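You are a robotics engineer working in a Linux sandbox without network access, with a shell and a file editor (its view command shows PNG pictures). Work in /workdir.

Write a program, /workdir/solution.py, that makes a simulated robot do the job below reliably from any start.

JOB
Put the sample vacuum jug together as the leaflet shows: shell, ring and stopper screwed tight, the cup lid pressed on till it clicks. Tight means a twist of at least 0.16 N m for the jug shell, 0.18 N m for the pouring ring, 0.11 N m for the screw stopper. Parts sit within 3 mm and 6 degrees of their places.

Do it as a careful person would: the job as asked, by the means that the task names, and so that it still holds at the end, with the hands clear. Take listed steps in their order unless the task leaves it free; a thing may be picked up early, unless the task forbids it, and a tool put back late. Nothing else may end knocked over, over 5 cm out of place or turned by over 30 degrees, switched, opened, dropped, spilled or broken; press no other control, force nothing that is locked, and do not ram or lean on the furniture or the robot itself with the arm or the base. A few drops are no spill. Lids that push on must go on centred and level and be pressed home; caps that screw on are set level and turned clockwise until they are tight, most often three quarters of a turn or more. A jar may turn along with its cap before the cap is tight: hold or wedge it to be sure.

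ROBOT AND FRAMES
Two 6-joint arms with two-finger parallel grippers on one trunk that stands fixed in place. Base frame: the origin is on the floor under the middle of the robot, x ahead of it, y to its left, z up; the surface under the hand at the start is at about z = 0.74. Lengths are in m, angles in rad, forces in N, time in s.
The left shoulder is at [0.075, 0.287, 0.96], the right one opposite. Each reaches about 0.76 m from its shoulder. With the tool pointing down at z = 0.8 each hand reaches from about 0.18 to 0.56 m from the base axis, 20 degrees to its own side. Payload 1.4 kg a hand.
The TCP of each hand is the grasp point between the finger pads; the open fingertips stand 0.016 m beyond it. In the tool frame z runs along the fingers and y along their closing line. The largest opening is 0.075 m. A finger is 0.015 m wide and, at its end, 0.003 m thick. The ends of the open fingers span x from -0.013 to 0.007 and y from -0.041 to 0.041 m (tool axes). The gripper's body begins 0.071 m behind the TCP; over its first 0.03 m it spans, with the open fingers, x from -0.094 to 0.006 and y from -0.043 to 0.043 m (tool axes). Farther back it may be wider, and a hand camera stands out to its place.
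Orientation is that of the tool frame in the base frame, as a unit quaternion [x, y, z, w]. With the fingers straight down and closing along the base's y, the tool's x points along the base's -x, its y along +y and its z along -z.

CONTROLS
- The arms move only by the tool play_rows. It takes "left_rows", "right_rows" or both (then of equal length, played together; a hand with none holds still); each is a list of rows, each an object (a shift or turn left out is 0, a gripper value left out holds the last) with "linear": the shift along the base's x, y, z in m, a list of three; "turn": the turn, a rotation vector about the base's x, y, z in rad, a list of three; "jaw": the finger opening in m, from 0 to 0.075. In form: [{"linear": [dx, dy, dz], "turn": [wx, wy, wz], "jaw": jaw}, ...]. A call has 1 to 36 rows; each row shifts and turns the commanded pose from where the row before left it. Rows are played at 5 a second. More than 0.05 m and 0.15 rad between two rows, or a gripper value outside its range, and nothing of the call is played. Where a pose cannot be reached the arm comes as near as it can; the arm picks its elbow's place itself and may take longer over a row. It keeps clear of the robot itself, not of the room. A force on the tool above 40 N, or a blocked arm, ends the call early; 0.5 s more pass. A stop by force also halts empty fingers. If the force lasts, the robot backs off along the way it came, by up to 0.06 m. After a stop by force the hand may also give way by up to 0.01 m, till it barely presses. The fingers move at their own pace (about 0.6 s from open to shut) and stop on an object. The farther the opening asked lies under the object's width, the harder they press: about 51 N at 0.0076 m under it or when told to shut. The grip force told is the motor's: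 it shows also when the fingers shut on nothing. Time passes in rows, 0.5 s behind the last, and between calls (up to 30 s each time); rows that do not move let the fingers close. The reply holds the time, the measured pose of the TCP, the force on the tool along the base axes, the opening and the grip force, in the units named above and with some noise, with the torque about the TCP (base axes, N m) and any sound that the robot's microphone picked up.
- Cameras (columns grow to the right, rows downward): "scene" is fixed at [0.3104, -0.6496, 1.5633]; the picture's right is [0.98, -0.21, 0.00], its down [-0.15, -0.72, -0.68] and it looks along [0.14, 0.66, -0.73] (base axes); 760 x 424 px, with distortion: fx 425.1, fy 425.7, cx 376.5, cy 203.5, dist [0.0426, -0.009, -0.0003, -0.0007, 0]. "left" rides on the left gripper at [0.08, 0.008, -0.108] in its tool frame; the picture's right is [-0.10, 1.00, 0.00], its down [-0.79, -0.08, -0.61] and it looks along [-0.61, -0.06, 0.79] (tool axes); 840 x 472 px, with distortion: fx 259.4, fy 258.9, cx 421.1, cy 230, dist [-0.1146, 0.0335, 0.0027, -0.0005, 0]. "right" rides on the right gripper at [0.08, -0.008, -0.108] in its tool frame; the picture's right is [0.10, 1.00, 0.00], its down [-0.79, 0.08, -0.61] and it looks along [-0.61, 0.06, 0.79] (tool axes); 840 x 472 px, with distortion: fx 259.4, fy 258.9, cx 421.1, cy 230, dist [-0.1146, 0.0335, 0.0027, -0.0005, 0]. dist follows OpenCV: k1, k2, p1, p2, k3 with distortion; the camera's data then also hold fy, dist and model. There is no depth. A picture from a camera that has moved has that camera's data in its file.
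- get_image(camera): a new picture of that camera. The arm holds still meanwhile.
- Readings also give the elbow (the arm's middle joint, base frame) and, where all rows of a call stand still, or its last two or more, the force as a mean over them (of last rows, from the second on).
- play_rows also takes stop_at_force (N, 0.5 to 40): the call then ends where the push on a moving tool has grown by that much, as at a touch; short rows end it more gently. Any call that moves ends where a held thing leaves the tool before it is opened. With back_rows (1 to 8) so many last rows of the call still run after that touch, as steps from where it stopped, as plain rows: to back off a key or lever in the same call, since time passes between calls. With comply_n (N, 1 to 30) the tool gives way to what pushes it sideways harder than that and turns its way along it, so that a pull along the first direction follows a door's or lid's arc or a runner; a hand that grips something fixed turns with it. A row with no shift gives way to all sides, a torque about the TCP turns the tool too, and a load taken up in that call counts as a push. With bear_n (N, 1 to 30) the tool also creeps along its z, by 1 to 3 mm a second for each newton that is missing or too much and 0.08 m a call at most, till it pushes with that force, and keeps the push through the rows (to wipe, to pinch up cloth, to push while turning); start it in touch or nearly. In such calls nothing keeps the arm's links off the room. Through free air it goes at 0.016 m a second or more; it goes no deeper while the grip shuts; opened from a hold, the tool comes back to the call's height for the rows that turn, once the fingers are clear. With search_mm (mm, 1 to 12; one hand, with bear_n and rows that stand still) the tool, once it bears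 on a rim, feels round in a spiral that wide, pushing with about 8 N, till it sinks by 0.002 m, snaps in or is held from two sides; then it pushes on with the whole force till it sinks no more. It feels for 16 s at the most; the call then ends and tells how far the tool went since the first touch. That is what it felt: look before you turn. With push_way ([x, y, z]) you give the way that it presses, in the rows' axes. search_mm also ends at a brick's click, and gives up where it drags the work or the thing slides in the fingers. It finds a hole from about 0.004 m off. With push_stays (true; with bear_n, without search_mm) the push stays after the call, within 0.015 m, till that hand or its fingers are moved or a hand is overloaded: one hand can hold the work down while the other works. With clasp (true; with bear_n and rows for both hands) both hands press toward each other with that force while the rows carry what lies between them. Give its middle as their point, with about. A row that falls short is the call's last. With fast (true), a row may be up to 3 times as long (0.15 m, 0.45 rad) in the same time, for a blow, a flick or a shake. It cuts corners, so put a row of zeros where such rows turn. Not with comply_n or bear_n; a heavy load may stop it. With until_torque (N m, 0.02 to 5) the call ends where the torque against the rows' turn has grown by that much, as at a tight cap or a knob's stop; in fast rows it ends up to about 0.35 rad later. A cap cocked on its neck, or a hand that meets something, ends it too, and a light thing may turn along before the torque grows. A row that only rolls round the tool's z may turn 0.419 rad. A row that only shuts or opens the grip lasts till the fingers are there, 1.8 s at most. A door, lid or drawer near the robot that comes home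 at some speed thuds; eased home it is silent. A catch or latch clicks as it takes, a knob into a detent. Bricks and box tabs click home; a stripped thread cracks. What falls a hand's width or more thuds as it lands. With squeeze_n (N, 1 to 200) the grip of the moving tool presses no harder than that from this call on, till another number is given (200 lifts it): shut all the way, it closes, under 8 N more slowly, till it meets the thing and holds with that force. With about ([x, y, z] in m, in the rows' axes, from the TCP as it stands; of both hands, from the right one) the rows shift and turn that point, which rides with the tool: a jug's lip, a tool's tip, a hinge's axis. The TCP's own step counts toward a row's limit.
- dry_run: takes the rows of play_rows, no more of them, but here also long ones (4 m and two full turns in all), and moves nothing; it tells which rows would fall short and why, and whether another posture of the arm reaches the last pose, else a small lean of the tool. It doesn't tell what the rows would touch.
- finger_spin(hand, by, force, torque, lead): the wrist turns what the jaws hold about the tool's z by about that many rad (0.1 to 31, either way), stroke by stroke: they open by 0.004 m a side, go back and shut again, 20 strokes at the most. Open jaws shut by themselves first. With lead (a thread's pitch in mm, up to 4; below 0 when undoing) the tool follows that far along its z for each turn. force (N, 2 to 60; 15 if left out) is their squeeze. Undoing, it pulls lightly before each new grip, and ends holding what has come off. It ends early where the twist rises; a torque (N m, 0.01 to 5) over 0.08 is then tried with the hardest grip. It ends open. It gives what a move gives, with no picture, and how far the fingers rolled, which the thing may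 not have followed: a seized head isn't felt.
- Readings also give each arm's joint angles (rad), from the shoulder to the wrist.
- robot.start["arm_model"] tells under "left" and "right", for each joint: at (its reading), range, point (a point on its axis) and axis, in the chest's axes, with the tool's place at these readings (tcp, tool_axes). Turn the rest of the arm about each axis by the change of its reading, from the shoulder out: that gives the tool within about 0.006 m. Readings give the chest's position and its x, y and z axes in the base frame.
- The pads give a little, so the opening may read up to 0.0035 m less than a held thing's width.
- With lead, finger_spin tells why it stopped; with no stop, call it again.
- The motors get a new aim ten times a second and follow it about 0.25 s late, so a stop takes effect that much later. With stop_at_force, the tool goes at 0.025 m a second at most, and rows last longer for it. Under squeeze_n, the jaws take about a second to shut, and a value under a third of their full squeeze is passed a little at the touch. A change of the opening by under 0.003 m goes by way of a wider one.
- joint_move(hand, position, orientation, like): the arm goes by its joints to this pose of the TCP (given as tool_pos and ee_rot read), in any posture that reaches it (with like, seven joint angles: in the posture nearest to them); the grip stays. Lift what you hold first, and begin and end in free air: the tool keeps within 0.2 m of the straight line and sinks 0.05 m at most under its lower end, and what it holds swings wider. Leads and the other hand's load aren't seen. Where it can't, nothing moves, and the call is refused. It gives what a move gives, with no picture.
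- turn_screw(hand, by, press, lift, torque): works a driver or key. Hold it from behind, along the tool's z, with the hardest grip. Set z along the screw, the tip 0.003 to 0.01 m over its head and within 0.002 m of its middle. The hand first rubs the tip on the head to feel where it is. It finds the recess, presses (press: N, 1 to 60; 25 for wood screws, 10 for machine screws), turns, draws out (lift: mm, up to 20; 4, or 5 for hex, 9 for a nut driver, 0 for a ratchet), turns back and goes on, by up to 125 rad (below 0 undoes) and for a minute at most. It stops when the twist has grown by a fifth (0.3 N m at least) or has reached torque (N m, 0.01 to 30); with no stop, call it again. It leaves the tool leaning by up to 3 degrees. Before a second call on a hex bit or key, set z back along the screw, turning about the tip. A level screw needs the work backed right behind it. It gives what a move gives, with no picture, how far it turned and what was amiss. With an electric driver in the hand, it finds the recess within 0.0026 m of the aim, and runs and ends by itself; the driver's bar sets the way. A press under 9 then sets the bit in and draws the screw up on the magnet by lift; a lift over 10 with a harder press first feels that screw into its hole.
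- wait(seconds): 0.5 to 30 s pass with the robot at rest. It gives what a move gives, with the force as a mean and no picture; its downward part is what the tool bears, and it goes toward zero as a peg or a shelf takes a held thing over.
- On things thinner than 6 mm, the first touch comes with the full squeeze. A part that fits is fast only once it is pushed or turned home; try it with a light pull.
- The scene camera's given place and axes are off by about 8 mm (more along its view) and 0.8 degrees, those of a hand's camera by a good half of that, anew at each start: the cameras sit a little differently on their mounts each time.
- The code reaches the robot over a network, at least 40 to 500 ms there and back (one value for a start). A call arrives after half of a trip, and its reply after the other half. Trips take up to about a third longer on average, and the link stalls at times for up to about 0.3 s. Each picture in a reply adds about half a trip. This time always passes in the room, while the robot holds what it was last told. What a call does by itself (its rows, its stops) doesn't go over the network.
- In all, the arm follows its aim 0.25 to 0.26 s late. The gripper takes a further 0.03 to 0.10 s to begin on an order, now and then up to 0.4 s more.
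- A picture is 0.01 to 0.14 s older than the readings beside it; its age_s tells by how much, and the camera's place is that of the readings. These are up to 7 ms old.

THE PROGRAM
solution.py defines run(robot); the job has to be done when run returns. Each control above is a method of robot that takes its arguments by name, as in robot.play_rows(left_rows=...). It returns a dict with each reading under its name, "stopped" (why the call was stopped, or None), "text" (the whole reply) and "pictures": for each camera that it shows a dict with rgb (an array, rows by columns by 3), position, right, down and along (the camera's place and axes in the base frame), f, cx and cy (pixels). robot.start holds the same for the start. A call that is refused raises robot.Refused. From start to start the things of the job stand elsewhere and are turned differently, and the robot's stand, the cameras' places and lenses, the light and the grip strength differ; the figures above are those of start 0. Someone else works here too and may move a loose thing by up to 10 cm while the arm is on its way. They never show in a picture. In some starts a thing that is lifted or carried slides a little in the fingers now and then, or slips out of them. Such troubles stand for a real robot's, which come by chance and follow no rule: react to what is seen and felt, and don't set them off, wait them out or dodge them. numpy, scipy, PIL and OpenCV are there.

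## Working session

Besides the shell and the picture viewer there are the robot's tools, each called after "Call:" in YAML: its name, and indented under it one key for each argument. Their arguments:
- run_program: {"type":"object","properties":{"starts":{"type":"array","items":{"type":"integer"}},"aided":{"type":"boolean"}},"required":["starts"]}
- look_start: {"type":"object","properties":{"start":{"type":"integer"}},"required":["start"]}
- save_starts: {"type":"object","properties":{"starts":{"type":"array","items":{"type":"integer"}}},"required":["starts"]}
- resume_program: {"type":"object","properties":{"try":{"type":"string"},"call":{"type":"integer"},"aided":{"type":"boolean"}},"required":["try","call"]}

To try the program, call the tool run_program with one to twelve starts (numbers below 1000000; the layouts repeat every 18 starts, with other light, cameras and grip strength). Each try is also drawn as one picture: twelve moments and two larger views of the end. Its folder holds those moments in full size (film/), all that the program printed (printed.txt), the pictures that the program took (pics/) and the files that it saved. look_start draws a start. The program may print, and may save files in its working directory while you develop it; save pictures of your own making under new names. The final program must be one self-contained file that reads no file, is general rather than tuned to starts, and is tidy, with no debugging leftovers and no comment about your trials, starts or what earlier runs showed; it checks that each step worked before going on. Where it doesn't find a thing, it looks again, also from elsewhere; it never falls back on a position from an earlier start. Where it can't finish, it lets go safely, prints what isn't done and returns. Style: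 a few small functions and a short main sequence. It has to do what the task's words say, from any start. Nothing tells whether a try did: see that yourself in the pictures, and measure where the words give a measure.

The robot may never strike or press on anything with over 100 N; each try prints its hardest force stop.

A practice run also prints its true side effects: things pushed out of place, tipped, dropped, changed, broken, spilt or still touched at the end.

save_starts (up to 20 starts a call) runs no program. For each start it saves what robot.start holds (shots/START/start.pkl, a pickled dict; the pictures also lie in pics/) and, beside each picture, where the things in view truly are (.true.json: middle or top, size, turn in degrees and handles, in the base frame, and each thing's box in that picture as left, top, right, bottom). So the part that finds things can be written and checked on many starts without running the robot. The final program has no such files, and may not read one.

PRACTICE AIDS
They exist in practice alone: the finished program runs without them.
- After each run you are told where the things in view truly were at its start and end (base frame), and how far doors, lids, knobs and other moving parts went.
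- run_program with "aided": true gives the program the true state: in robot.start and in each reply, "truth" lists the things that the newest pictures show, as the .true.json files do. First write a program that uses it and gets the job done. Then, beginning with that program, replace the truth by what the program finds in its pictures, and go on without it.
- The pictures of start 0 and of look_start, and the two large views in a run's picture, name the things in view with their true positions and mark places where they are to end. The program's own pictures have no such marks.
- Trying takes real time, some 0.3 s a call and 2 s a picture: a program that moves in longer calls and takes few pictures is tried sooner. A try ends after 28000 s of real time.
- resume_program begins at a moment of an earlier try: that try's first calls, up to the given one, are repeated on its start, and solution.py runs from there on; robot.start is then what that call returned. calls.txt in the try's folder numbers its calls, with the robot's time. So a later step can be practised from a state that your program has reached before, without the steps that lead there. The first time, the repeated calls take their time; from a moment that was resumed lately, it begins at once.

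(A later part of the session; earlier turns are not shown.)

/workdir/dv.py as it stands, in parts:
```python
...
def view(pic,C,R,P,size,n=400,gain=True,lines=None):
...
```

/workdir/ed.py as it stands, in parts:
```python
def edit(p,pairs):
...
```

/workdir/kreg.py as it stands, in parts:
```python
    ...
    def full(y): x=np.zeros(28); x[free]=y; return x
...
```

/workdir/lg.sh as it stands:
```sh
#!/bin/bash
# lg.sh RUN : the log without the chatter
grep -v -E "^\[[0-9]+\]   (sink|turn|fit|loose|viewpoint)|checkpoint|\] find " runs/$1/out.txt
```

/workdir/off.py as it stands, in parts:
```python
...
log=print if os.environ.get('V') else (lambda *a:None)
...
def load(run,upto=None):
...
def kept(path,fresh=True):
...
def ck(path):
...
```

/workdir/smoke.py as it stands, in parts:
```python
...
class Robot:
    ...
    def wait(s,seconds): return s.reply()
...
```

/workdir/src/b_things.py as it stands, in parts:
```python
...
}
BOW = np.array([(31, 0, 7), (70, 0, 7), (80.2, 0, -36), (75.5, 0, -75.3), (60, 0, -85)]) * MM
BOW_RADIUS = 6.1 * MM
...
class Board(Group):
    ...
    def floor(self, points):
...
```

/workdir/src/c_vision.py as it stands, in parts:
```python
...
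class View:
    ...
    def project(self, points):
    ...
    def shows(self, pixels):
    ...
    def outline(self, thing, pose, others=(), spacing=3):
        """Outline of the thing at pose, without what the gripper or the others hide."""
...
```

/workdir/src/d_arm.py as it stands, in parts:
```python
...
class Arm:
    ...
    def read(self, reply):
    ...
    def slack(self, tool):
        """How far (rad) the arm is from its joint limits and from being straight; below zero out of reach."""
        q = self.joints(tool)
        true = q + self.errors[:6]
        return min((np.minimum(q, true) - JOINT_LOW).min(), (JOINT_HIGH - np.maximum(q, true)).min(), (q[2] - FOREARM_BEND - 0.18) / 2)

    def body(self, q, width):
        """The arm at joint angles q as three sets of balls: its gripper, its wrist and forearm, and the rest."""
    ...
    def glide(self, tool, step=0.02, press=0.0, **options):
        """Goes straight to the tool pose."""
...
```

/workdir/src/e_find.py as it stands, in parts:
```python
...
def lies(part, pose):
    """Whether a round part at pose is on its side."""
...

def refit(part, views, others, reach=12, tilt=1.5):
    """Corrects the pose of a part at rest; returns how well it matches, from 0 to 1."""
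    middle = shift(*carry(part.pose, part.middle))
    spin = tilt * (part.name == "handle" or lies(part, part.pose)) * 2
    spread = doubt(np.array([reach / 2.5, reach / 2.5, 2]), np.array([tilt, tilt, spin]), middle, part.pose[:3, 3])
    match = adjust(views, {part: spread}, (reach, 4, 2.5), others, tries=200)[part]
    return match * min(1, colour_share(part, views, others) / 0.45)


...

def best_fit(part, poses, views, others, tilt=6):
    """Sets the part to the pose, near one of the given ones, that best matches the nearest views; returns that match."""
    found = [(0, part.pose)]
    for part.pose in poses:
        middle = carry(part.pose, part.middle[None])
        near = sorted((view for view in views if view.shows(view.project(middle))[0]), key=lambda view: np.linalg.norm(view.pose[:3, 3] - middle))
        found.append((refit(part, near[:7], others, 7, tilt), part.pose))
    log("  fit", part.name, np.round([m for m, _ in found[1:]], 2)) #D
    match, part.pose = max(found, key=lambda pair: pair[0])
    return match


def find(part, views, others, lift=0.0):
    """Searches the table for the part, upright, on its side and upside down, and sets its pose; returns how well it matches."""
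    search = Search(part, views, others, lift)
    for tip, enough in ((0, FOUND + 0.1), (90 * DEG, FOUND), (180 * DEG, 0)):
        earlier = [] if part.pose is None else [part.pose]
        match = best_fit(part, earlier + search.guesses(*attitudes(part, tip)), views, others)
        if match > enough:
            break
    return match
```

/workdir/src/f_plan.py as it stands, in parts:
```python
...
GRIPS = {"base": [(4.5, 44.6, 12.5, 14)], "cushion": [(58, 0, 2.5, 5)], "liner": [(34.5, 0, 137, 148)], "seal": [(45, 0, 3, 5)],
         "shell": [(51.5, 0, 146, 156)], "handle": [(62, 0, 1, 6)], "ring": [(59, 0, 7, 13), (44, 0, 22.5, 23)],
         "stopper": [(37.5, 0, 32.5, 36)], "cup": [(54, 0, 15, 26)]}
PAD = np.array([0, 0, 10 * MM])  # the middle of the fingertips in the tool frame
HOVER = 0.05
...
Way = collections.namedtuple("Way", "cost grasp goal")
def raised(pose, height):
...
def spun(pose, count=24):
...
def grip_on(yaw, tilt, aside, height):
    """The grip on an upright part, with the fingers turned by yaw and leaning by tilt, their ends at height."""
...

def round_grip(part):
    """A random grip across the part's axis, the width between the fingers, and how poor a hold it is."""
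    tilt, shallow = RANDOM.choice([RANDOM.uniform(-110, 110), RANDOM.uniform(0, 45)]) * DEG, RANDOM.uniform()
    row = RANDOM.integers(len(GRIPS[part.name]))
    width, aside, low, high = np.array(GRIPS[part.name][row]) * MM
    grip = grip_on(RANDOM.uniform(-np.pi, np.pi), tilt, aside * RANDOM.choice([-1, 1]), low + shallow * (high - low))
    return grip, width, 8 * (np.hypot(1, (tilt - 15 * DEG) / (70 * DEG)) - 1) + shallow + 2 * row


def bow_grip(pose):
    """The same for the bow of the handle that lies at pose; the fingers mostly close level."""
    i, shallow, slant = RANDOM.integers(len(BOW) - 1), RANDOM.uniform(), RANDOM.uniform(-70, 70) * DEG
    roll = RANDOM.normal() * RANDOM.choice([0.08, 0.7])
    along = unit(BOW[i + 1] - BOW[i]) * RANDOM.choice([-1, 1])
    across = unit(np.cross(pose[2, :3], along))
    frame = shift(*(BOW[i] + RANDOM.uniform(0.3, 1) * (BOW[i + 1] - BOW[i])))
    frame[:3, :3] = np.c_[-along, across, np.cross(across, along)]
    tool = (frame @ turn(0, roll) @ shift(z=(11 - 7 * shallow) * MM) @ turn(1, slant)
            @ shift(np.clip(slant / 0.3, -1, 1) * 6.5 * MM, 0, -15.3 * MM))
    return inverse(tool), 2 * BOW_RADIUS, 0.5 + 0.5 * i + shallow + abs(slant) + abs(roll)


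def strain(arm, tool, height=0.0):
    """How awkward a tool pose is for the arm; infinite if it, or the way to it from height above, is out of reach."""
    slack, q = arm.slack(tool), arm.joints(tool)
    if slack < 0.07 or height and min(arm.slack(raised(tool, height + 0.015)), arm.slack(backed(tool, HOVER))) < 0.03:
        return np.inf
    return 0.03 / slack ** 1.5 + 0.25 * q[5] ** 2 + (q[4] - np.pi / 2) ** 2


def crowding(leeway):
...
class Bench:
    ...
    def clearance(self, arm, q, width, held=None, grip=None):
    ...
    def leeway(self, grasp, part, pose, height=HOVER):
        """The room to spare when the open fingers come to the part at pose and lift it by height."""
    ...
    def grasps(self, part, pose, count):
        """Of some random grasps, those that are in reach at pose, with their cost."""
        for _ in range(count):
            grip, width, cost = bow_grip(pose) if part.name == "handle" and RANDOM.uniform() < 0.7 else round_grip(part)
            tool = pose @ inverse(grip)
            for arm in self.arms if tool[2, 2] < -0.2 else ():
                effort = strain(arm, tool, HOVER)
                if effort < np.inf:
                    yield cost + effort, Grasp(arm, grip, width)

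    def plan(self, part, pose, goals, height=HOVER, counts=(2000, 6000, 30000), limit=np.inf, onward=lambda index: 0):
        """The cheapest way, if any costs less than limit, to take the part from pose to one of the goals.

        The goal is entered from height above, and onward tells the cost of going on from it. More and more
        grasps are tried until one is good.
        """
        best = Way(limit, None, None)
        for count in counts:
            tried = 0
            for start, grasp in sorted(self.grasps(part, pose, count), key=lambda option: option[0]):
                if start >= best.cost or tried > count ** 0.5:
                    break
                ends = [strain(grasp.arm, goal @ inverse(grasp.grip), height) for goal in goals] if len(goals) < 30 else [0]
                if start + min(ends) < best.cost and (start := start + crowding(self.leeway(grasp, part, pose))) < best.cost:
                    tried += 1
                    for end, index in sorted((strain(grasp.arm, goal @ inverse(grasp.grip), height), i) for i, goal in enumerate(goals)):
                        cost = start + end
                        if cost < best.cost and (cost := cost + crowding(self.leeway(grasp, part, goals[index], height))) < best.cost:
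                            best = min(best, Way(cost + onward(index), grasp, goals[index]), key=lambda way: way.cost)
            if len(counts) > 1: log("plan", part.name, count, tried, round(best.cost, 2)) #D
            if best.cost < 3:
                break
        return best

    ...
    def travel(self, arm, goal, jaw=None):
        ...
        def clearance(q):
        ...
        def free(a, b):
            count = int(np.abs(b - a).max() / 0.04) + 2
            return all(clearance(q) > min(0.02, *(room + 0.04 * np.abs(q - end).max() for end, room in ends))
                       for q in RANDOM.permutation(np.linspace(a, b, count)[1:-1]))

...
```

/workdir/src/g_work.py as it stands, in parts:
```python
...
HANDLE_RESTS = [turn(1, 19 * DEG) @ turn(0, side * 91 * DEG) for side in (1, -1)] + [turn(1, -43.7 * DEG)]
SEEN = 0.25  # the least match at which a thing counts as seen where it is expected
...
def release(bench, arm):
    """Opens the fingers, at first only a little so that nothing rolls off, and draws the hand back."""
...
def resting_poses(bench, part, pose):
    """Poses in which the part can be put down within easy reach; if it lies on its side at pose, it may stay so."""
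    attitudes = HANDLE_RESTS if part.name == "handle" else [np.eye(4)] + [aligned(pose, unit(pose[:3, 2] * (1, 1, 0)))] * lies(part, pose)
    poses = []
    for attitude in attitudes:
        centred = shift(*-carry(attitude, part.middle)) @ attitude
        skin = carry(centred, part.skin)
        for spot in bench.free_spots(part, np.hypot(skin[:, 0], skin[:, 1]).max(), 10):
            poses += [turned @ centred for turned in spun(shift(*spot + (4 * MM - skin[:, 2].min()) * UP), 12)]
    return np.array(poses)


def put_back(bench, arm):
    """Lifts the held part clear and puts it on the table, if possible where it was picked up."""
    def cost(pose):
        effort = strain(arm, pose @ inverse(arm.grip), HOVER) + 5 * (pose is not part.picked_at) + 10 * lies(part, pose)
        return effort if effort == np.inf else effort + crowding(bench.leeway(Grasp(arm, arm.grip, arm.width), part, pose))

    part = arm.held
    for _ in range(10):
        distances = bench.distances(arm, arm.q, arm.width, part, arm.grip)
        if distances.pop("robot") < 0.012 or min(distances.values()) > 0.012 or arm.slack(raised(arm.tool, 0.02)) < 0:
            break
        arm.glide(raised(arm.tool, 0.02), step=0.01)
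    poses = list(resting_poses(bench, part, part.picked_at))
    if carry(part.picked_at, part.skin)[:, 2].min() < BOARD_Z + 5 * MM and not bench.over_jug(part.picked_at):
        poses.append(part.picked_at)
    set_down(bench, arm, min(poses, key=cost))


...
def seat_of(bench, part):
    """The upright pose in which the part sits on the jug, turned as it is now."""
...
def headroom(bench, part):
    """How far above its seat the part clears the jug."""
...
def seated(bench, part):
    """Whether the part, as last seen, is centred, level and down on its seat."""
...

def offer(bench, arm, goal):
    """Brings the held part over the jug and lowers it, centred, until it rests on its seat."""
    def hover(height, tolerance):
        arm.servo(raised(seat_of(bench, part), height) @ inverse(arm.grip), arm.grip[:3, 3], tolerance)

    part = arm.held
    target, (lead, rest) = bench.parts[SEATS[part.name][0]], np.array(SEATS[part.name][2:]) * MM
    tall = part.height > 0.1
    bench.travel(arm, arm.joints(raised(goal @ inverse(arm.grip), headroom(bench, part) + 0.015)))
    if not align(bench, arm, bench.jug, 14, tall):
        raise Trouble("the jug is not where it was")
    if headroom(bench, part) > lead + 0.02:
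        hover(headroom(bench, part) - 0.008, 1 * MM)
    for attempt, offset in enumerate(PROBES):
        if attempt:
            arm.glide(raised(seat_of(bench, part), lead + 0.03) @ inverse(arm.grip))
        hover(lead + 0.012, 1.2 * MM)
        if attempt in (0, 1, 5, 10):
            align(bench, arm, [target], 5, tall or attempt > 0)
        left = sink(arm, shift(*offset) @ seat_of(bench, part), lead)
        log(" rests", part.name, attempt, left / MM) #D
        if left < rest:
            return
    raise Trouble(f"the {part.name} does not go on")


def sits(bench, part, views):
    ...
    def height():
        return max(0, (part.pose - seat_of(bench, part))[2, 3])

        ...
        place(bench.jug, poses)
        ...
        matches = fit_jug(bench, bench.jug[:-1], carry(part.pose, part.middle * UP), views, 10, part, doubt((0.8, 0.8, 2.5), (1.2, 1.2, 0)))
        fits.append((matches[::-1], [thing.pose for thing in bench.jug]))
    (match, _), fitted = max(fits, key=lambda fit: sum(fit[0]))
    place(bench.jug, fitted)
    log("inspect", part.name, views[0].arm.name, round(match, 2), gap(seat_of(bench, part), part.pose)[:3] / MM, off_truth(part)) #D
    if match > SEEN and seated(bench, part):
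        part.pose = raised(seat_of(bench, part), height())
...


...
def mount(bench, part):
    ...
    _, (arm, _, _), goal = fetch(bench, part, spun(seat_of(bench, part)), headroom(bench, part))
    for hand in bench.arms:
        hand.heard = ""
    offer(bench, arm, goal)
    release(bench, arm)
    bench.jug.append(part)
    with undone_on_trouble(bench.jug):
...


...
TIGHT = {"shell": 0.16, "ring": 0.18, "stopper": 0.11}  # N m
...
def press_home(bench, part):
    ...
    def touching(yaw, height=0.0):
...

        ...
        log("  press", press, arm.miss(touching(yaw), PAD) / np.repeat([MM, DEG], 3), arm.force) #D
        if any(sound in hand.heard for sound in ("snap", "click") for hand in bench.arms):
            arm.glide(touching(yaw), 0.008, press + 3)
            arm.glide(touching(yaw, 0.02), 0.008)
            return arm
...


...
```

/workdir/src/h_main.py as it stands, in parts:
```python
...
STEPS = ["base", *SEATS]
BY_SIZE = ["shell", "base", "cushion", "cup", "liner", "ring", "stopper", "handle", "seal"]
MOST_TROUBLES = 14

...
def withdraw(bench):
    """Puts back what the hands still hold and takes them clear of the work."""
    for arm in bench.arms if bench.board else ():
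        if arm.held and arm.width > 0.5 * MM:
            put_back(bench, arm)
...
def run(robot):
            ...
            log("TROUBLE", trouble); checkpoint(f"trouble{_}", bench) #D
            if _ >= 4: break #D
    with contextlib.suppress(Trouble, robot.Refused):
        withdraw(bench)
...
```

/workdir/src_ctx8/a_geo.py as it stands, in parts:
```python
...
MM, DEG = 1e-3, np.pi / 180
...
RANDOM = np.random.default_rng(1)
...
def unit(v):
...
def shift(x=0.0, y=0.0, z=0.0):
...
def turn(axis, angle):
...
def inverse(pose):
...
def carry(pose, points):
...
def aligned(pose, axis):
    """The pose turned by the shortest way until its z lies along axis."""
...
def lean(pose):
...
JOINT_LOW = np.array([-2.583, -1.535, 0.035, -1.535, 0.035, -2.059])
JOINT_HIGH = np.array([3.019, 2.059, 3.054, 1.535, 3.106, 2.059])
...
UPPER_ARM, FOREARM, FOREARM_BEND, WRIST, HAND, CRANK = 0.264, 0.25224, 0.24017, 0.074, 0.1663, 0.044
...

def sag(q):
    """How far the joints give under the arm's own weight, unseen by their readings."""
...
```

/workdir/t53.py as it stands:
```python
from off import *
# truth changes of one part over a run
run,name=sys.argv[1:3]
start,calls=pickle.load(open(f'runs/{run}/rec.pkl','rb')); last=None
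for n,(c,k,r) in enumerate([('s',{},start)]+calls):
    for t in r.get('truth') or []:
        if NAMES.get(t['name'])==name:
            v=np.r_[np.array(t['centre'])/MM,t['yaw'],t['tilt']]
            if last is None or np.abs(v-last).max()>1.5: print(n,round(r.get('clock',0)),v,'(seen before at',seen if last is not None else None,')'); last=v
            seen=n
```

View /workdir/v/m.png

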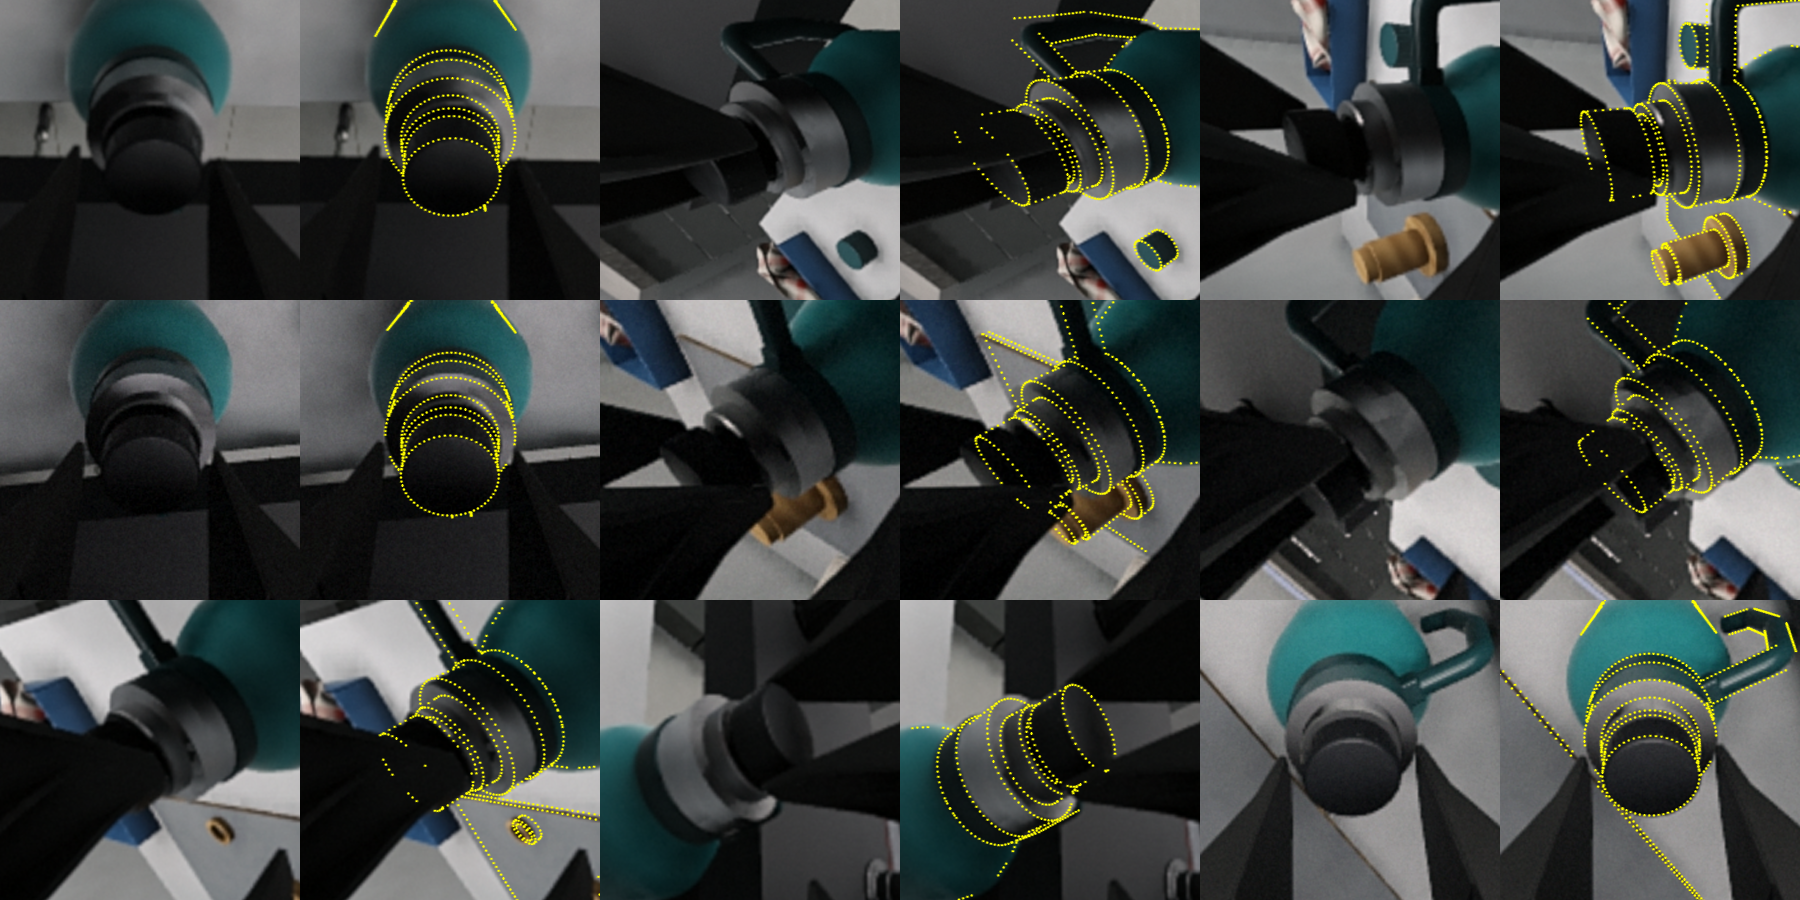

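```bash
cd /workdir; grep -E "STOP" runs/018_start*/out.txt | cut -c6-330; ./lg.sh 018_start87 | awk -F'[][]' '$2>761 && $2<910' | grep -v -E "plan| jug |at grasp" | cut -c1-190 | head -40; python3 t53.py 018_start87 cup | tail -22 | head -12 | cut -c1-150
```

```text
018_start80/out.txt:[369] STOP ['clock: 543.8', 'left_tool_pos: [0.2037, 0.5155, 1.0181]'] [-0.909 -0.067  1.726  1.289  1.58  -0.406]
018_start83/out.txt:[42] STOP ['clock: 102.3', 'left_tool_pos: [0.3011, 0.0402, 0.8235]'] [0.801 0.428 1.937 0.554 1.543 0.072]
018_start83/out.txt:[148] STOP ['clock: 284.9', 'left_tool_pos: [0.3556, 0.5136, 0.8053]'] [-0.638  0.454  1.989  0.414  1.517 -0.098]
018_start87/out.txt:[808] STOP ['clock: 1149.6', 'left_tool_pos: [0.1766, 0.1654, 1.2442]'] [ 0.108 -1.262  2.232  0.363  0.962  0.81 ]
018_start87/out.txt:[811] STOP ['clock: 1166.3', 'left_tool_pos: [0.198, 0.5159, 1.019]'] [-0.57   0.258  2.242  0.186  1.185 -0.659]
018_start87/out.txt:[1261] STOP ['clock: 1719.9', 'left_tool_pos: [0.2985, 0.1133, 0.9793]'] [ 0.641 -0.065  1.895  0.934  1.508 -0.081]
[762] TIGHT stopper 0.295 22 0.015
[767] inspect stopper left 0.38 [0.897 0.206 2.217] [0.424 1.33  1.784] lean 0.9/0 age 0
[767] bow [-2.259 -0.397 -0.212] lean 0.2/0 age 0
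[770] pick cup right width 0.054 tilt 32 match 0.63 moved [ 1.927  0.186 -0.425 -0.464 -0.261  0.   ] off truth [0.343 0.12  0.094] lean 15.9/15 age 0
[776]  closed 0.0525 [ 0.2  0.8 -0.8]
[778]  measure cup 0.59 [-1.018 -0.396  1.281 -1.056  2.133 -0.25 ] off truth [-0.797 -1.478  1.357] lean 13.4/14 age 0
[780]  measure cup 0.69 [-0.157  0.296 -0.26  -0.15   0.279  0.002] off truth [-1.972 -0.493  0.928] lean 0.4/1 age 0
[780]  aligned cup est [-1.313 -2.392 56.294] true [ 0. -2.] (mid est [-1.081 -2.572]) ages 0,0 off truth [-1.893 -0.214  0.711] lean 0.5/1 age 0
[787]  measure cup 0.57 [ 0.458 -0.25   0.204  0.664 -0.736 -0.003] off truth [-2.234 -0.15   0.605] lean 0.6/1 age 0
[787]  aligned cup est [-0.014 -1.382 20.369] true [1. 0.] (mid est [-0.115 -1.7  ]) ages 0,0 off truth [-2.249 -0.462  0.801] lean 0.9/1 age 0
[798]  rests cup 0 11.374260355526799
[808] STOP ['clock: 1149.6', 'left_tool_pos: [0.1766, 0.1654, 1.2442]'] [ 0.108 -1.262  2.232  0.363  0.962  0.81 ]
[808] TROUBLE the left arm was stopped: a pose is out of reach
[811] STOP ['clock: 1166.3', 'left_tool_pos: [0.198, 0.5159, 1.019]'] [-0.57   0.258  2.242  0.186  1.185 -0.659]
[811] TROUBLE the right arm was stopped: stopped in row 36 (right hand): the held thing left the tool; the commanded pose is now the measured one
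[847] bow [ 0.067 -0.326 -0.099] lean 0.6/0 age 0
[849] pick cup right width 0.054 tilt 62 match 0.75 moved [ 0.787 -1.426 -0.013  0.014 -0.114  0.003] off truth [-1.62  -1.789  0.016] lean 90.5/90 age 0
[854]  closed 0.0522 [-0.3  0.2  0.9]
[856]  measure cup 0.85 [ 1.424 -0.018 -0.773 -0.03   0.275 -0.134] off truth [-1.314 -0.474 -0.505] lean 89.8/91 age 0
[859]  measure cup 0.67 [ 0.488 -0.323 -0.03   0.011  0.087 -0.012] off truth [ 0.641 -0.367  2.8  ] lean 0.2/180 age 0
[859]  aligned cup est [ 2.086  1.683 57.229] true [2. 0.] (mid est [2.286 1.575]) ages 0,0 off truth [ 0.664 -0.489  2.758] lean 0.3/180 age 0
[876]  measure cup 0.67 [-1.622 -2.845 -0.579 -6.554  1.592 -0.855] off truth [-1.477 -0.586  0.682] lean 5.7/178 age 0
[876]  aligned cup est [-1.034 -2.224 28.854] true [ 1. -3.] (mid est [-0.969 -0.592]) ages 0,0 off truth [-1.591 -0.656  1.305] lean 5.7/178 age 0
[882]  measure cup 0.81 [ 2.346 -2.191  2.554 -4.74  -4.592 -0.204] off truth [-0.584 -1.454  3.618] lean 11.5/178 age 0
[882]  aligned cup est [ 1.325 -5.087 28.474] true [ 0. -3.] (mid est [ 0.26  -1.978]) ages 0,0 off truth [-0.695 -1.616  3.423] lean 11.5/178 age 0
[885]  rests cup 0 28.428723029437553
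[905]  measure cup 0.72 [-0.824  2.705 -2.627  0.284  0.579  0.174] off truth [-3.827 -1.756 -1.721] lean 1.4/167 age 0
[905]  aligned cup est [ 0.95  -0.197 28.86 ] true [ 1. -2.] (mid est [ 0.601 -0.564]) ages 0,0 off truth [-3.707 -1.663 -1.825] lean 1.9/167 age 0
[907]  rests cup 1 29.382500716099713
1199 1659 [286. 125. 965. -25. 179.] (seen before at 1198 )
1205 1668 [289. 123. 965. -25. 179.] (seen before at 1204 )
1209 1677 [291. 121. 965. -25. 179.] (seen before at 1208 )
1213 1680 [293. 120. 965. -25. 179.] (seen before at 1212 )
1221 1687 [293. 118. 965. -25. 180.] (seen before at 1220 )
1224 1689 [295. 118. 965. -25. 180.] (seen before at 1223 )
1229 1693 [297. 117. 965. -25. 179.] (seen before at 1228 )
1232 1696 [297. 116. 965. -25. 177.] (seen before at 1231 )
1237 1700 [298. 116. 965. -26. 179.] (seen before at 1236 )
1249 1710 [299. 115. 965. -25. 177.] (seen before at 1248 )
1251 1712 [298. 115. 965. -25. 179.] (seen before at 1250 )
1256 1716 [297. 117. 965. -25. 179.] (seen before at 1255 )
```

View /workdir/runs/018_start87/film.png

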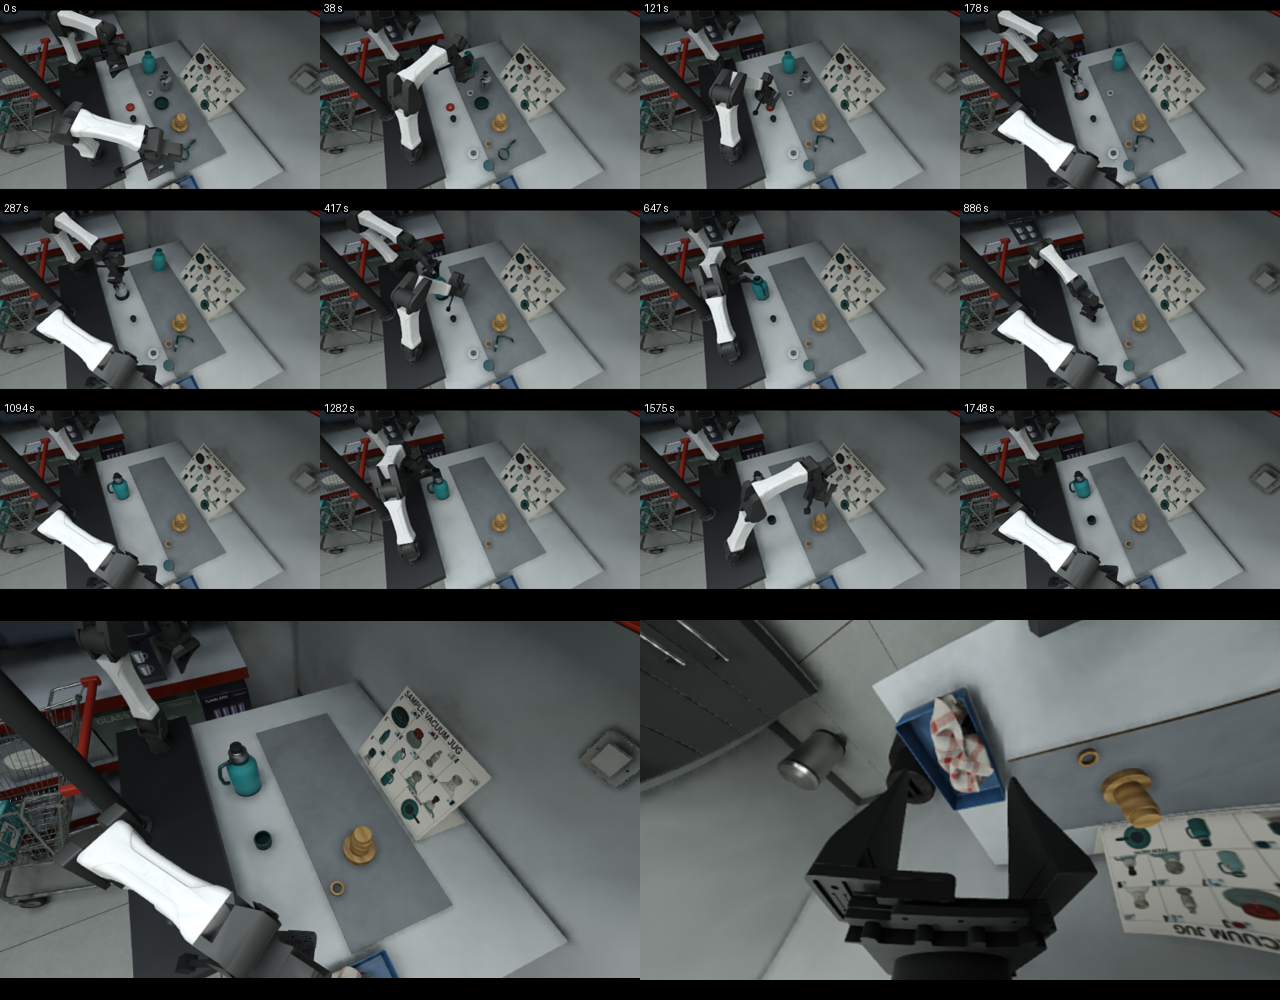

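```bash
cd /workdir; python3 - <<'E'
import pickle
s,c=pickle.load(open('runs/018_start87/rec.pkl','rb'))
print([l for l in c[807][2]['text'].split('\n') if 'reach' in l], len(c[807][1]['left_rows']))
E
grep viewpoint runs/018_start87/out.txt | tail -14 | head -3; for r in 73 75 77 80 82 85 88 89; do echo "== $r"; grep -E "pick handle|set down handle|TROUBLE the (handle|fingers)|\] handle |find handle" runs/018_start$r/out.txt | sed -E 's/width [0-9.]+ //; s/age 0//' | awk '{gsub(/\.[0-9][0-9][0-9]/,"&~"); gsub(/[0-9][0-9]~/,""); print}' | tr -s ' ' | cut -c1-150; done
```

```text
["left hand out of reach, approached as far as the arm can: row 6 (row 6: the arm can't take that pose from this posture; short by 0.009 m and 0.035 rad)"] 31
[260]   viewpoint right 0.13 94 [ 0.671  0.41   2.095 -0.062  1.243  0.072]
[260]   viewpoint right 3.68 38 [ 1.203 -0.366  2.684 -0.274  1.645  0.782]
[803]   viewpoint left 0.39 -82 [-0.032  0.288  1.785  1.238  0.954 -0.106]
== 73
[32] find handle True [-0.7 1.06 0.91 ] lean 90.1/90 
[32] handle 0.65 [-0.9 0.95 0.6] lean 90.0/90 
[393] pick handle left tilt 51 match 0.66 moved [ 2.0 -1.8 -0.82 0.0 -0.4 0.5] off truth [ 1.2 -1.3 -0.5] lean 89.7/90 
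[416] set down handle 0.35 [10.34 19.1 -3.1] lean 93.3/90 
[416] TROUBLE the handle has not stayed where it was put
[448] find handle True [-1.6 -1.1 -0.4] lean 89.3/90 
[450] pick handle left tilt 41 match 0.6 moved [ 2.6 -1.4 -0.48 -0.84 0.2 -0.0] off truth [ 0.9 -2.6 -0.3] lean 90.2/90 
== 75
[32] find handle True [-0.5 -0.3 -0.1] lean 43.9/44 
[32] handle 0.77 [-0.7 -0.24 -0.5] lean 43.9/44 
[362] pick handle right tilt 48 match 0.0 moved [ 0.1 -0.2 -0.6 0.4 0.09 3.9] off truth [16.69 29.5 -9.4] lean 43.6/90 
[362] TROUBLE the handle is not where it was
[394] find handle True [ 0.7 0.4 -0.17 ] lean 90.0/90 
[396] pick handle right tilt 51 match 0.68 moved [ 2.8 -0.7 -0.5 0.1 -0.4 -0.0] off truth [ 3.67 -0.3 -0.3] lean 90.4/90 
== 77
[32] find handle True [-0.6 0.9 -0.0] lean 91.5/92 
[32] handle 0.68 [-1.2 0.6 0.4] lean 91.9/92 
[366] pick handle left tilt 43 match 0.57 moved [ 1.9 -2.7 -1.5 0.9 0.6 0.1] off truth [ 0.6 -2.08 -1.4] lean 93.0/93 
[394] set down handle 0.08 [21.6 13.0 -1.7] lean 93.1/94 
[394] TROUBLE the handle has not stayed where it was put
[426] find handle True [-0.54 -0.9 -0.7] lean 94.2/94 
[428] pick handle left tilt 46 match 0.61 moved [ 1.3 -0.9 -0.2 -0.3 0.2 0.3] off truth [ 1.0 -1.81 -0.7] lean 94.6/94 
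== 80
[32] find handle True [-3.5 -1.1 0.8] lean 92.1/93 
[32] handle 0.63 [-2.6 -1.9 0.0] lean 92.4/93 
[350] pick handle right tilt 42 match 0.48 moved [-0.6 -0.3 -1.2 -1.13 -2.2 -1.5] off truth [-2.0 -1.8 0.8] lean 90.9/90 
[368] TROUBLE the handle is no longer in the fingers
[405] find handle True [-3.8 -1.39 1.4] lean 94.4/94 
[407] pick handle right tilt 46 match 0.66 moved [ 2.8 2.3 -1.4 -0.12 0.0 -0.0] off truth [-1.0 0.9 0.0] lean 94.5/94 
[441] set down handle 0.26 [-2.44 12.3 -0.7] lean 93.9/90 
[441] TROUBLE the handle has not stayed where it was put
[473] find handle True [ 0.2 0.1 -0.8] lean 89.7/90 
[475] pick handle left tilt 38 match 0.73 moved [ 1.64 -1.2 0.3 0.1 -0.3 -0.3] off truth [ 1.8 -1.3 -0.3] lean 89.7/90 
== 82
[32] find handle True [ 0.1 -0.2 -0.1] lean 43.7/44 
[32] handle 0.77 [ 0.1 -0.7 -0.4] lean 43.7/44 
[337] pick handle right tilt 47 match 0.02 moved [-4.8 -4.4 -0.3 -0.2 -0.1 0.3] off truth [ 6.4 25.0 -8.6] lean 43.9/90 
[337] TROUBLE the handle is not where it was
[369] find handle True [ 0.6 0.6 -0.0] lean 89.7/90 
[371] pick handle right tilt 24 match 0.55 moved [ 2.1 0.4 -1.2 -0.1 -0.3 0.2] off truth [ 2.7 1.3 -0.9] lean 89.9/90 
[393] set down handle 0.82 [ 1.4 1.1 -0.7] lean 89.6/90 
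[396] pick handle right tilt 39 match 0.91 moved [-2.1 -0.2 -0.4 0.4 0.02 0.3] off truth [-0.9 0.8 -0.8] lean 89.9/90 
== 85
[32] find handle True [ 0.51 -0.77 -0.78] lean 43.7/44 
[32] handle 0.76 [ 0.3 -0.7 -0.9] lean 43.8/44 
[392] pick handle right tilt 36 match 0.0 moved [-0.6 3.6 0.6 0.0 -0.62 0.4] off truth [-23.9 23.76 -2.6] lean 43.4/90 
[392] TROUBLE the handle is not where it was
[424] find handle True [-1.9 -0.3 0.0] lean 89.2/90 
[426] pick handle right tilt 40 match 0.47 moved [ 1.3 3.0 -1.1 0.1 0.9 0.4] off truth [-0.3 2.5 -0.6] lean 90.1/90 
[451] set down handle 0.58 [-0.0 0.0 -0.0] lean 90.1/90 
[454] pick handle left tilt 45 match 0.69 moved [ 0.72 -2.0 1.7 -0.0 -0.3 -0.5] off truth [ 0.3 -2.1 1.8] lean 90.1/90 
== 88
[32] find handle True [ 0.1 0.2 -0.5] lean 44.8/44 
[32] handle 0.71 [-0.1 0.1 -0.66 ] lean 44.8/44 
[388] pick handle right tilt 47 match 0.16 moved [ 2.3 3.6 1.4 0.6 -0.3 3.1] off truth [-14.5 27.6 -7.72 ] lean 44.2/90 
[388] TROUBLE the handle is not where it was
[420] find handle True [-2.3 0.3 2.3] lean 90.6/90 
[422] pick handle right tilt 48 match 0.66 moved [ 0.7 2.5 -1.6 -0.5 -0.6 -0.2] off truth [-1.4 2.98 0.1] lean 89.7/90 
== 89
[32] find handle True [-1.0 0.0 -0.5] lean 44.0/44 
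[32] handle 0.72 [-1.2 -0.2 -0.3] lean 44.0/44 
[376] pick handle right tilt 16 match 0.01 moved [ 1.6 -2.3 -0.0 -0.1 0.2 0.5] off truth [-22.3 20.0 -8.1] lean 44.3/90 
[376] TROUBLE the handle is not where it was
[408] find handle True [-2.6 0.53 2.0] lean 91.3/90 
[410] pick handle right tilt 27 match 0.52 moved [ 2.9 1.6 -2.3 -0.0 -1.0 0.3] off truth [ 0.4 1.9 -1.17 ] lean 90.3/90 
[420] TROUBLE the fingers have not shut on the handle
[456] find handle True [-2.2 -0.1 0.6] lean 90.3/90 
[458] pick handle right tilt 32 match 0.51 moved [ 0.3 0.5 -0.2 -0.2 -0.6 -1.5] off truth [-2.2 1.45 -0.0] lean 89.6/90 
[483] set down handle 0.62 [-2. 2.4 -1.7] lean 94.3/94 
[486] pick handle left tilt 32 match 0.77 moved [ 0.43 -3.9 1.0 0.0 0.0 -0.6] off truth [-2.0 -1.2 -0.7] lean 94.3/94 
```

```bash
cd /workdir; cat > t73.py <<'E'
# twin evidence on kept survey/locate views
from off import *
res=collections.defaultdict(list)
for f in sorted(sum((glob.glob(f'runs/{r}/keep/*_locate.pkl') for r in sys.argv[1:]),[])):
    views,things,truth=kept(f); n0=int(os.path.basename(f).split('_')[0])
    for part in things[1:]:
        if part.name not in ('cushion','ring','stopper','cup','base') or part.pose[2,3]>0.8 or (n0>40 and part.name in('cushion','base')): continue
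        if n0>40 and truth[part.name]['tilt']<30: continue
        start=part.pose; out=[]
        for pose in (start,start@shift(z=part.height)@turn(0,np.pi)):
            m=best_fit(part,[pose],views,things); mid=carry(part.pose,part.middle[None])
            near=sorted((v for v in views if v.shows(v.project(mid))[0]),key=lambda v:np.linalg.norm(v.pose[:3,3]-mid))[:7]
            out+=[m,sum(len(v.outline(part,part.pose,things)[0]) for v in near)]
        part.pose=start
        if n0>40: print(f[5:],part.name,'est lean',round(lean(start)/DEG),'true',truth[part.name]['tilt'],np.round(out,2))
        else: res[part.name].append(out)
for n,r in res.items():
    r=np.array(r); print(n,'match',r[:,0].mean().round(2),r[:,2].mean().round(2),'n ratio',(r[:,3]/r[:,1]).mean().round(2),*[f'| k={k}: max twin/true {((r[:,2]-k)*r[:,3]/((r[:,0]-k)*r[:,1])).max():.2f}' for k in (0.15,0.25,0.35)])
E
export OMP_NUM_THREADS=1; (python3 t73.py 018_start{72,73,75,77,80,82} 017_start{55,64,66} > /tmp/a.txt 2>&1 &  python3 t73.py 018_start{83,84,85,87,88,89} > /tmp/b.txt 2>&1; wait); cat /tmp/a.txt /tmp/b.txt
```

```text
base match 0.61 0.71 n ratio 0.86 | k=0.15: max twin/true 1.55 | k=0.25: max twin/true 1.35 | k=0.35: max twin/true 1.06
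cushion match 0.68 0.81 n ratio 0.6 | k=0.15: max twin/true 0.82 | k=0.25: max twin/true 0.88 | k=0.35: max twin/true 0.97
cup match 0.9 0.6 n ratio 1.71 | k=0.15: max twin/true 1.16 | k=0.25: max twin/true 1.09 | k=0.35: max twin/true 0.98
ring match 0.63 0.44 n ratio 0.98 | k=0.15: max twin/true 0.70 | k=0.25: max twin/true 0.63 | k=0.35: max twin/true 0.52
stopper match 0.76 0.32 n ratio 1.45 | k=0.15: max twin/true 0.52 | k=0.25: max twin/true 0.35 | k=0.35: max twin/true 0.11
018_start87/keep/1157_locate.pkl cup est lean 0 true 180 [  0.84 347.     0.69 650.  ]
018_start87/keep/847_locate.pkl cup est lean 90 true 90 [  0.75 352.     0.69 495.  ]
base match 0.57 0.75 n ratio 0.42 | k=0.15: max twin/true 0.63 | k=0.25: max twin/true 0.71 | k=0.35: max twin/true 0.86
cushion match 0.66 0.82 n ratio 0.59 | k=0.15: max twin/true 0.84 | k=0.25: max twin/true 0.90 | k=0.35: max twin/true 1.01
cup match 0.86 0.58 n ratio 1.68 | k=0.15: max twin/true 1.10 | k=0.25: max twin/true 1.00 | k=0.35: max twin/true 0.84
ring match 0.65 0.46 n ratio 1.03 | k=0.15: max twin/true 0.86 | k=0.25: max twin/true 0.81 | k=0.35: max twin/true 0.70
stopper match 0.76 0.33 n ratio 1.48 | k=0.15: max twin/true 0.47 | k=0.25: max twin/true 0.28 | k=0.35: max twin/true 0.01
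```

```bash
cd /workdir; python3 - <<'E'
from ed import edit
edit('src/d_arm.py',[
('''        """How far (rad) the arm is from its joint limits and from being straight; below zero out of reach."""''',
 '''        """How far (rad) the arm is from its joint limits, from being straight and from folding over its shoulder."""'''),
('''        return min((np.minimum(q, true) - JOINT_LOW).min(), (JOINT_HIGH - np.maximum(q, true)).min(), (q[2] - FOREARM_BEND - 0.18) / 2)
''','''        return min((np.minimum(q, true) - JOINT_LOW).min(), (JOINT_HIGH - np.maximum(q, true)).min(),
                   (q[2] - FOREARM_BEND - 0.18) / 2, 8 * (outreach(q) - 0.06))
'''),
('''def sag(q):''','''def outreach(q):
    """How far the wrist is out from the shoulder's upright axis."""
    return 0.02 + UPPER_ARM * np.sin(q[1]) + FOREARM * np.sin(q[1] + q[2] - FOREARM_BEND) + WRIST * np.sin(q[1] + q[2] + q[3])


def sag(q):''')]) if 0 else None
edit('src/a_geo.py',[('''def sag(q):''','''def outreach(q):
    """How far the wrist is out from the shoulder's upright axis."""
    return 0.02 + UPPER_ARM * np.sin(q[1]) + FOREARM * np.sin(q[1] + q[2] - FOREARM_BEND) + WRIST * np.sin(q[1] + q[2] + q[3])


def sag(q):''')])
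edit('src/d_arm.py',[
('''        """How far (rad) the arm is from its joint limits and from being straight; below zero out of reach."""''',
 '''        """How far (rad) the arm is from its joint limits, from being straight and from folding over its shoulder."""'''),
('''        return min((np.minimum(q, true) - JOINT_LOW).min(), (JOINT_HIGH - np.maximum(q, true)).min(), (q[2] - FOREARM_BEND - 0.18) / 2)
''','''        return min((np.minimum(q, true) - JOINT_LOW).min(), (JOINT_HIGH - np.maximum(q, true)).min(),
                   (q[2] - FOREARM_BEND - 0.18) / 2, 8 * (outreach(q) - 0.06))
''')])
edit('src/b_things.py',[('''BOW = np.array(''','''REVERSIBLE = ("cushion", "ring", "stopper", "cup")  # short parts that can land on their side or their head
BOW = np.array(''')])
edit('src/e_find.py',[
('''def refit(part''','''def upturned(part, pose):
    """Whether a short part at pose stands on its head."""
    return bool(part.name in REVERSIBLE and lean(pose) >= 135 * DEG)


def end_for_end(part):
    return shift(z=part.height) @ turn(0, np.pi)


def refit(part'''),
(('def best_fit(','def find('),'''def nearest(views, part):
    middle = carry(part.pose, part.middle[None])
    showing = [view for view in views if view.shows(view.project(middle))[0]]
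    return sorted(showing, key=lambda view: np.linalg.norm(view.pose[:3, 3] - middle))[:7]


def best_fit(part, poses, views, others, tilt=6):
    """Sets the part to the pose, near one of the given ones, that best matches the nearest views; returns that match."""
    found = [(0, part.pose)]
    for part.pose in poses:
        found.append((refit(part, nearest(views, part), others, 7, tilt), part.pose))
    log("  fit", part.name, np.round([m for m, _ in found[1:]], 2)) #D
    match, part.pose = max(found, key=lambda pair: pair[0])
    return match


def tell_ends(part, views, others):
    """Turns the part's pose end for end if that explains more of the edges in the views; returns the match."""
    found = []
    for pose in (part.pose, part.pose @ end_for_end(part)):
        match = best_fit(part, [pose], views, others)
        length = sum(len(view.outline(part, part.pose, others)[0]) for view in nearest(views, part))
        found.append(((match - 0.3) * length / (1.2 if upturned(part, pose) else 1), match, part.pose))
    log("  fit ends", part.name, [(round(e), round(m, 2), round(lean(p) / DEG)) for e, m, p in found]) #D
    _, match, part.pose = max(found, key=lambda option: option[0])
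    return match


'''),
('''        if match > enough:
            break
    return match
''','''        if match > enough:
            break
    return tell_ends(part, views, others) if part.name in REVERSIBLE and match > 0.3 else match
''')])
edit('src/f_plan.py',[
('''PAD = np''','''UPTURNED_GRIPS = {"cushion": [(58, 0, 2.5, 4)], "ring": [(59, 0, 11, 18)], "stopper": [(27, 0, 22, 32)], "cup": [(54, 0, 8, 18)]}
PAD = np'''),
(('def round_grip(','def bow_grip('),'''def round_grip(part, pose):
    """A random grip across the part's axis, the width between the fingers, and how poor a hold it is.

    A part that stands on its head is taken at a slant, so that it can be laid on its side.
    """
    rows, end, tilt = GRIPS[part.name], np.eye(4), RANDOM.choice([RANDOM.uniform(-110, 110), RANDOM.uniform(0, 45)]) * DEG
    if upturned(part, pose):
        rows, end, tilt = UPTURNED_GRIPS[part.name], end_for_end(part), RANDOM.uniform(45, 70) * DEG
    row, shallow = RANDOM.integers(len(rows)), RANDOM.uniform()
    width, aside, low, high = np.array(rows[row]) * MM
    grip = grip_on(RANDOM.uniform(-np.pi, np.pi), tilt, aside * RANDOM.choice([-1, 1]), low + shallow * (high - low))
    return grip @ end, width, 8 * (np.hypot(1, (tilt - 15 * DEG) / (70 * DEG)) - 1) + shallow + 2 * row


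'''),
('''def strain(''','''def rolled(part, pose, grip):
    """The pose of a part on its side, rolled so that the fingers come from above; any other pose as it is."""
    if not lies(part, pose):
        return pose
    return pose @ turn(2, np.arctan2(-pose[2, 1], -pose[2, 0]) - np.arctan2(grip[2, 1], grip[2, 0]))


def strain('''),
('''else round_grip(part)''','''else round_grip(part, pose)'''),
(('''                ends = [strain(grasp.arm''','''            if len(counts) > 1: log'''),'''                places = [rolled(part, goal, grasp.grip) for goal in goals]
                ends = (strain(grasp.arm, place @ inverse(grasp.grip), height) for place in places)
                if start + (min(ends := list(ends)) if len(goals) < 30 else 0) >= best.cost:
                    continue
                start += crowding(self.leeway(grasp, part, pose))
                tried += start < best.cost
                for end, index in sorted(zip(ends, range(len(goals)))) if start < best.cost else ():
                    cost = start + end
                    if cost < best.cost and (cost := cost + crowding(self.leeway(grasp, part, places[index], height))) < best.cost:
                        best = min(best, Way(cost + onward(index), grasp, places[index]), key=lambda way: way.cost)
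'''),
('''            return all(clearance(q) > min(0.02, *(room + 0.04 * np.abs(q - end).max() for end, room in ends))
''','''            return all(outreach(q) > 0.05 and clearance(q) > min(0.02, *(room + 0.04 * np.abs(q - end).max() for end, room in ends))
''')])
edit('src/g_work.py',[
('''    """Poses in which the part can be put down within easy reach; if it lies on its side at pose, it may stay so."""
    attitudes = HANDLE_RESTS if part.name == "handle" else [np.eye(4)] + [aligned(pose, unit(pose[:3, 2] * (1, 1, 0)))] * lies(part, pose)
''','''    """Poses in which the part can be put down within easy reach; unless it is upright at pose, also on its side."""
    attitudes = HANDLE_RESTS if part.name == "handle" else [np.eye(4), turn(1, np.pi / 2)][:1 + (lean(pose) > 45 * DEG)]
'''),
('''    poses = list(resting_poses(bench, part, part.picked_at))
''','''    poses = [rolled(part, pose, arm.grip) for pose in resting_poses(bench, part, part.picked_at)]
'''),
('''        fits.append((matches[::-1], [thing.pose for thing in bench.jug]))
    (match, _), fitted = max(''','''        fits.append((matches, [thing.pose for thing in bench.jug]))
    (rest, match), fitted = max('''),
('''    if match > SEEN and seated(bench, part):''','''    if (max(rest, match) if part.name in TIGHT else match) > SEEN and seated(bench, part):'''),
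('''    for hand in bench.arms:
        hand.heard = ""
    offer(bench, arm, goal)
    release(bench, arm)
''','''    offer(bench, arm, goal)
    release(bench, arm)
    for hand in bench.arms:
        hand.heard = ""
'''),
('''        if any(sound in hand.heard for sound in ("snap", "click") for hand in bench.arms):
            arm.glide(touching(yaw), 0.008, press + 3)
''','''        if press >= 18 and any(sound in hand.heard for sound in ("snap", "click") for hand in bench.arms):
''')])
edit('src/h_main.py',[
('MOST_TROUBLES = 14','MOST_TROUBLES = 20'),
('''            if _ >= 4: break #D
''','''            if _ >= 8: break #D
'''),
('''    for arm in bench.arms if bench.board else ():
        if arm.held''','''    reply = bench.robot.wait(seconds=1)
    for arm in bench.arms:
        arm.read(reply)
    for arm in bench.arms if bench.board else ():
        if arm.held''')])
E
sed -n '/    def plan/,/return best/p' src/f_plan.py
cat > t74.py <<'E'
from off import *
# turn-over plans for upturned parts
b,truth=ck('runs/018_start87/ck_stock3.pkl'); cup=b.parts['cup']; at=cup.pose[:2,3].copy(); full=list(b.jug)
for n in sys.argv[1:]:
    p=b.parts[n]; keep_=p.pose; b.jug=full[:STEPS.index(n)]; cup.pose=shift(0.6,-0.4,0.749)
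    for xy in (at,(0.45,-0.1)):
        p.pose=shift(*xy,b.board.floor(np.array([*xy,0])))@end_for_end(p)
        goals=spun(seat_of(b,p)); h=headroom(b,p)
        hidden={k:b.parts.pop(k) for k in STEPS[STEPS.index(n)+1:]}
        for i in range(3):
            t=time.time(); way=b.plan(p,p.pose,goals,h)
            tilt=lambda g:(g.arm.name,round(np.arccos(-g.grip[2,2])/DEG))
            print(n,'direct',round(way.cost,1),way.grasp and tilt(way.grasp),round(time.time()-t),end=' | ')
            if way.cost<=3.5: break
            stops=resting_poses(b,p,p.pose)
            onward=functools.cache(lambda index:1+b.plan(p,stops[index],goals,h,(400,),6).cost)
            relay=b.plan(p,p.pose,stops,limit=way.cost,onward=onward)
            print('relay',round(relay.cost,1),relay.grasp and (tilt(relay.grasp),carry(relay.goal,p.middle),round(lean(relay.goal)/DEG)),round(time.time()-t))
            if not relay.grasp: break
            p.pose=raised(relay.goal,-4*MM)
        print(); b.parts.update(hidden)
    p.pose=keep_
E
export OMP_NUM_THREADS=1; (python3 t74.py cup stopper > /tmp/a.txt 2>&1 &  python3 t74.py ring cushion > /tmp/b.txt 2>&1; wait); cat /tmp/a.txt /tmp/b.txt
```

```text
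    def plan(self, part, pose, goals, height=HOVER, counts=(2000, 6000, 30000), limit=np.inf, onward=lambda index: 0):
        """The cheapest way, if any costs less than limit, to take the part from pose to one of the goals.

        The goal is entered from height above, and onward tells the cost of going on from it. More and more
        grasps are tried until one is good.
        """
        best = Way(limit, None, None)
        for count in counts:
            tried = 0
            for start, grasp in sorted(self.grasps(part, pose, count), key=lambda option: option[0]):
                if start >= best.cost or tried > count ** 0.5:
                    break
                places = [rolled(part, goal, grasp.grip) for goal in goals]
                ends = (strain(grasp.arm, place @ inverse(grasp.grip), height) for place in places)
                if start + (min(ends := list(ends)) if len(goals) < 30 else 0) >= best.cost:
                    continue
                start += crowding(self.leeway(grasp, part, pose))
                tried += start < best.cost
                for end, index in sorted(zip(ends, range(len(goals)))) if start < best.cost else ():
                    cost = start + end
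                    if cost < best.cost and (cost := cost + crowding(self.leeway(grasp, part, places[index], height))) < best.cost:
                        best = min(best, Way(cost + onward(index), grasp, places[index]), key=lambda way: way.cost)
            if len(counts) > 1: log("plan", part.name, count, tried, round(best.cost, 2)) #D
            if best.cost < 3:
                break
        return best
Still running in the background as job /tmp/bash_jobs.1000/bf31a1a15d88 (pid 9286).
```

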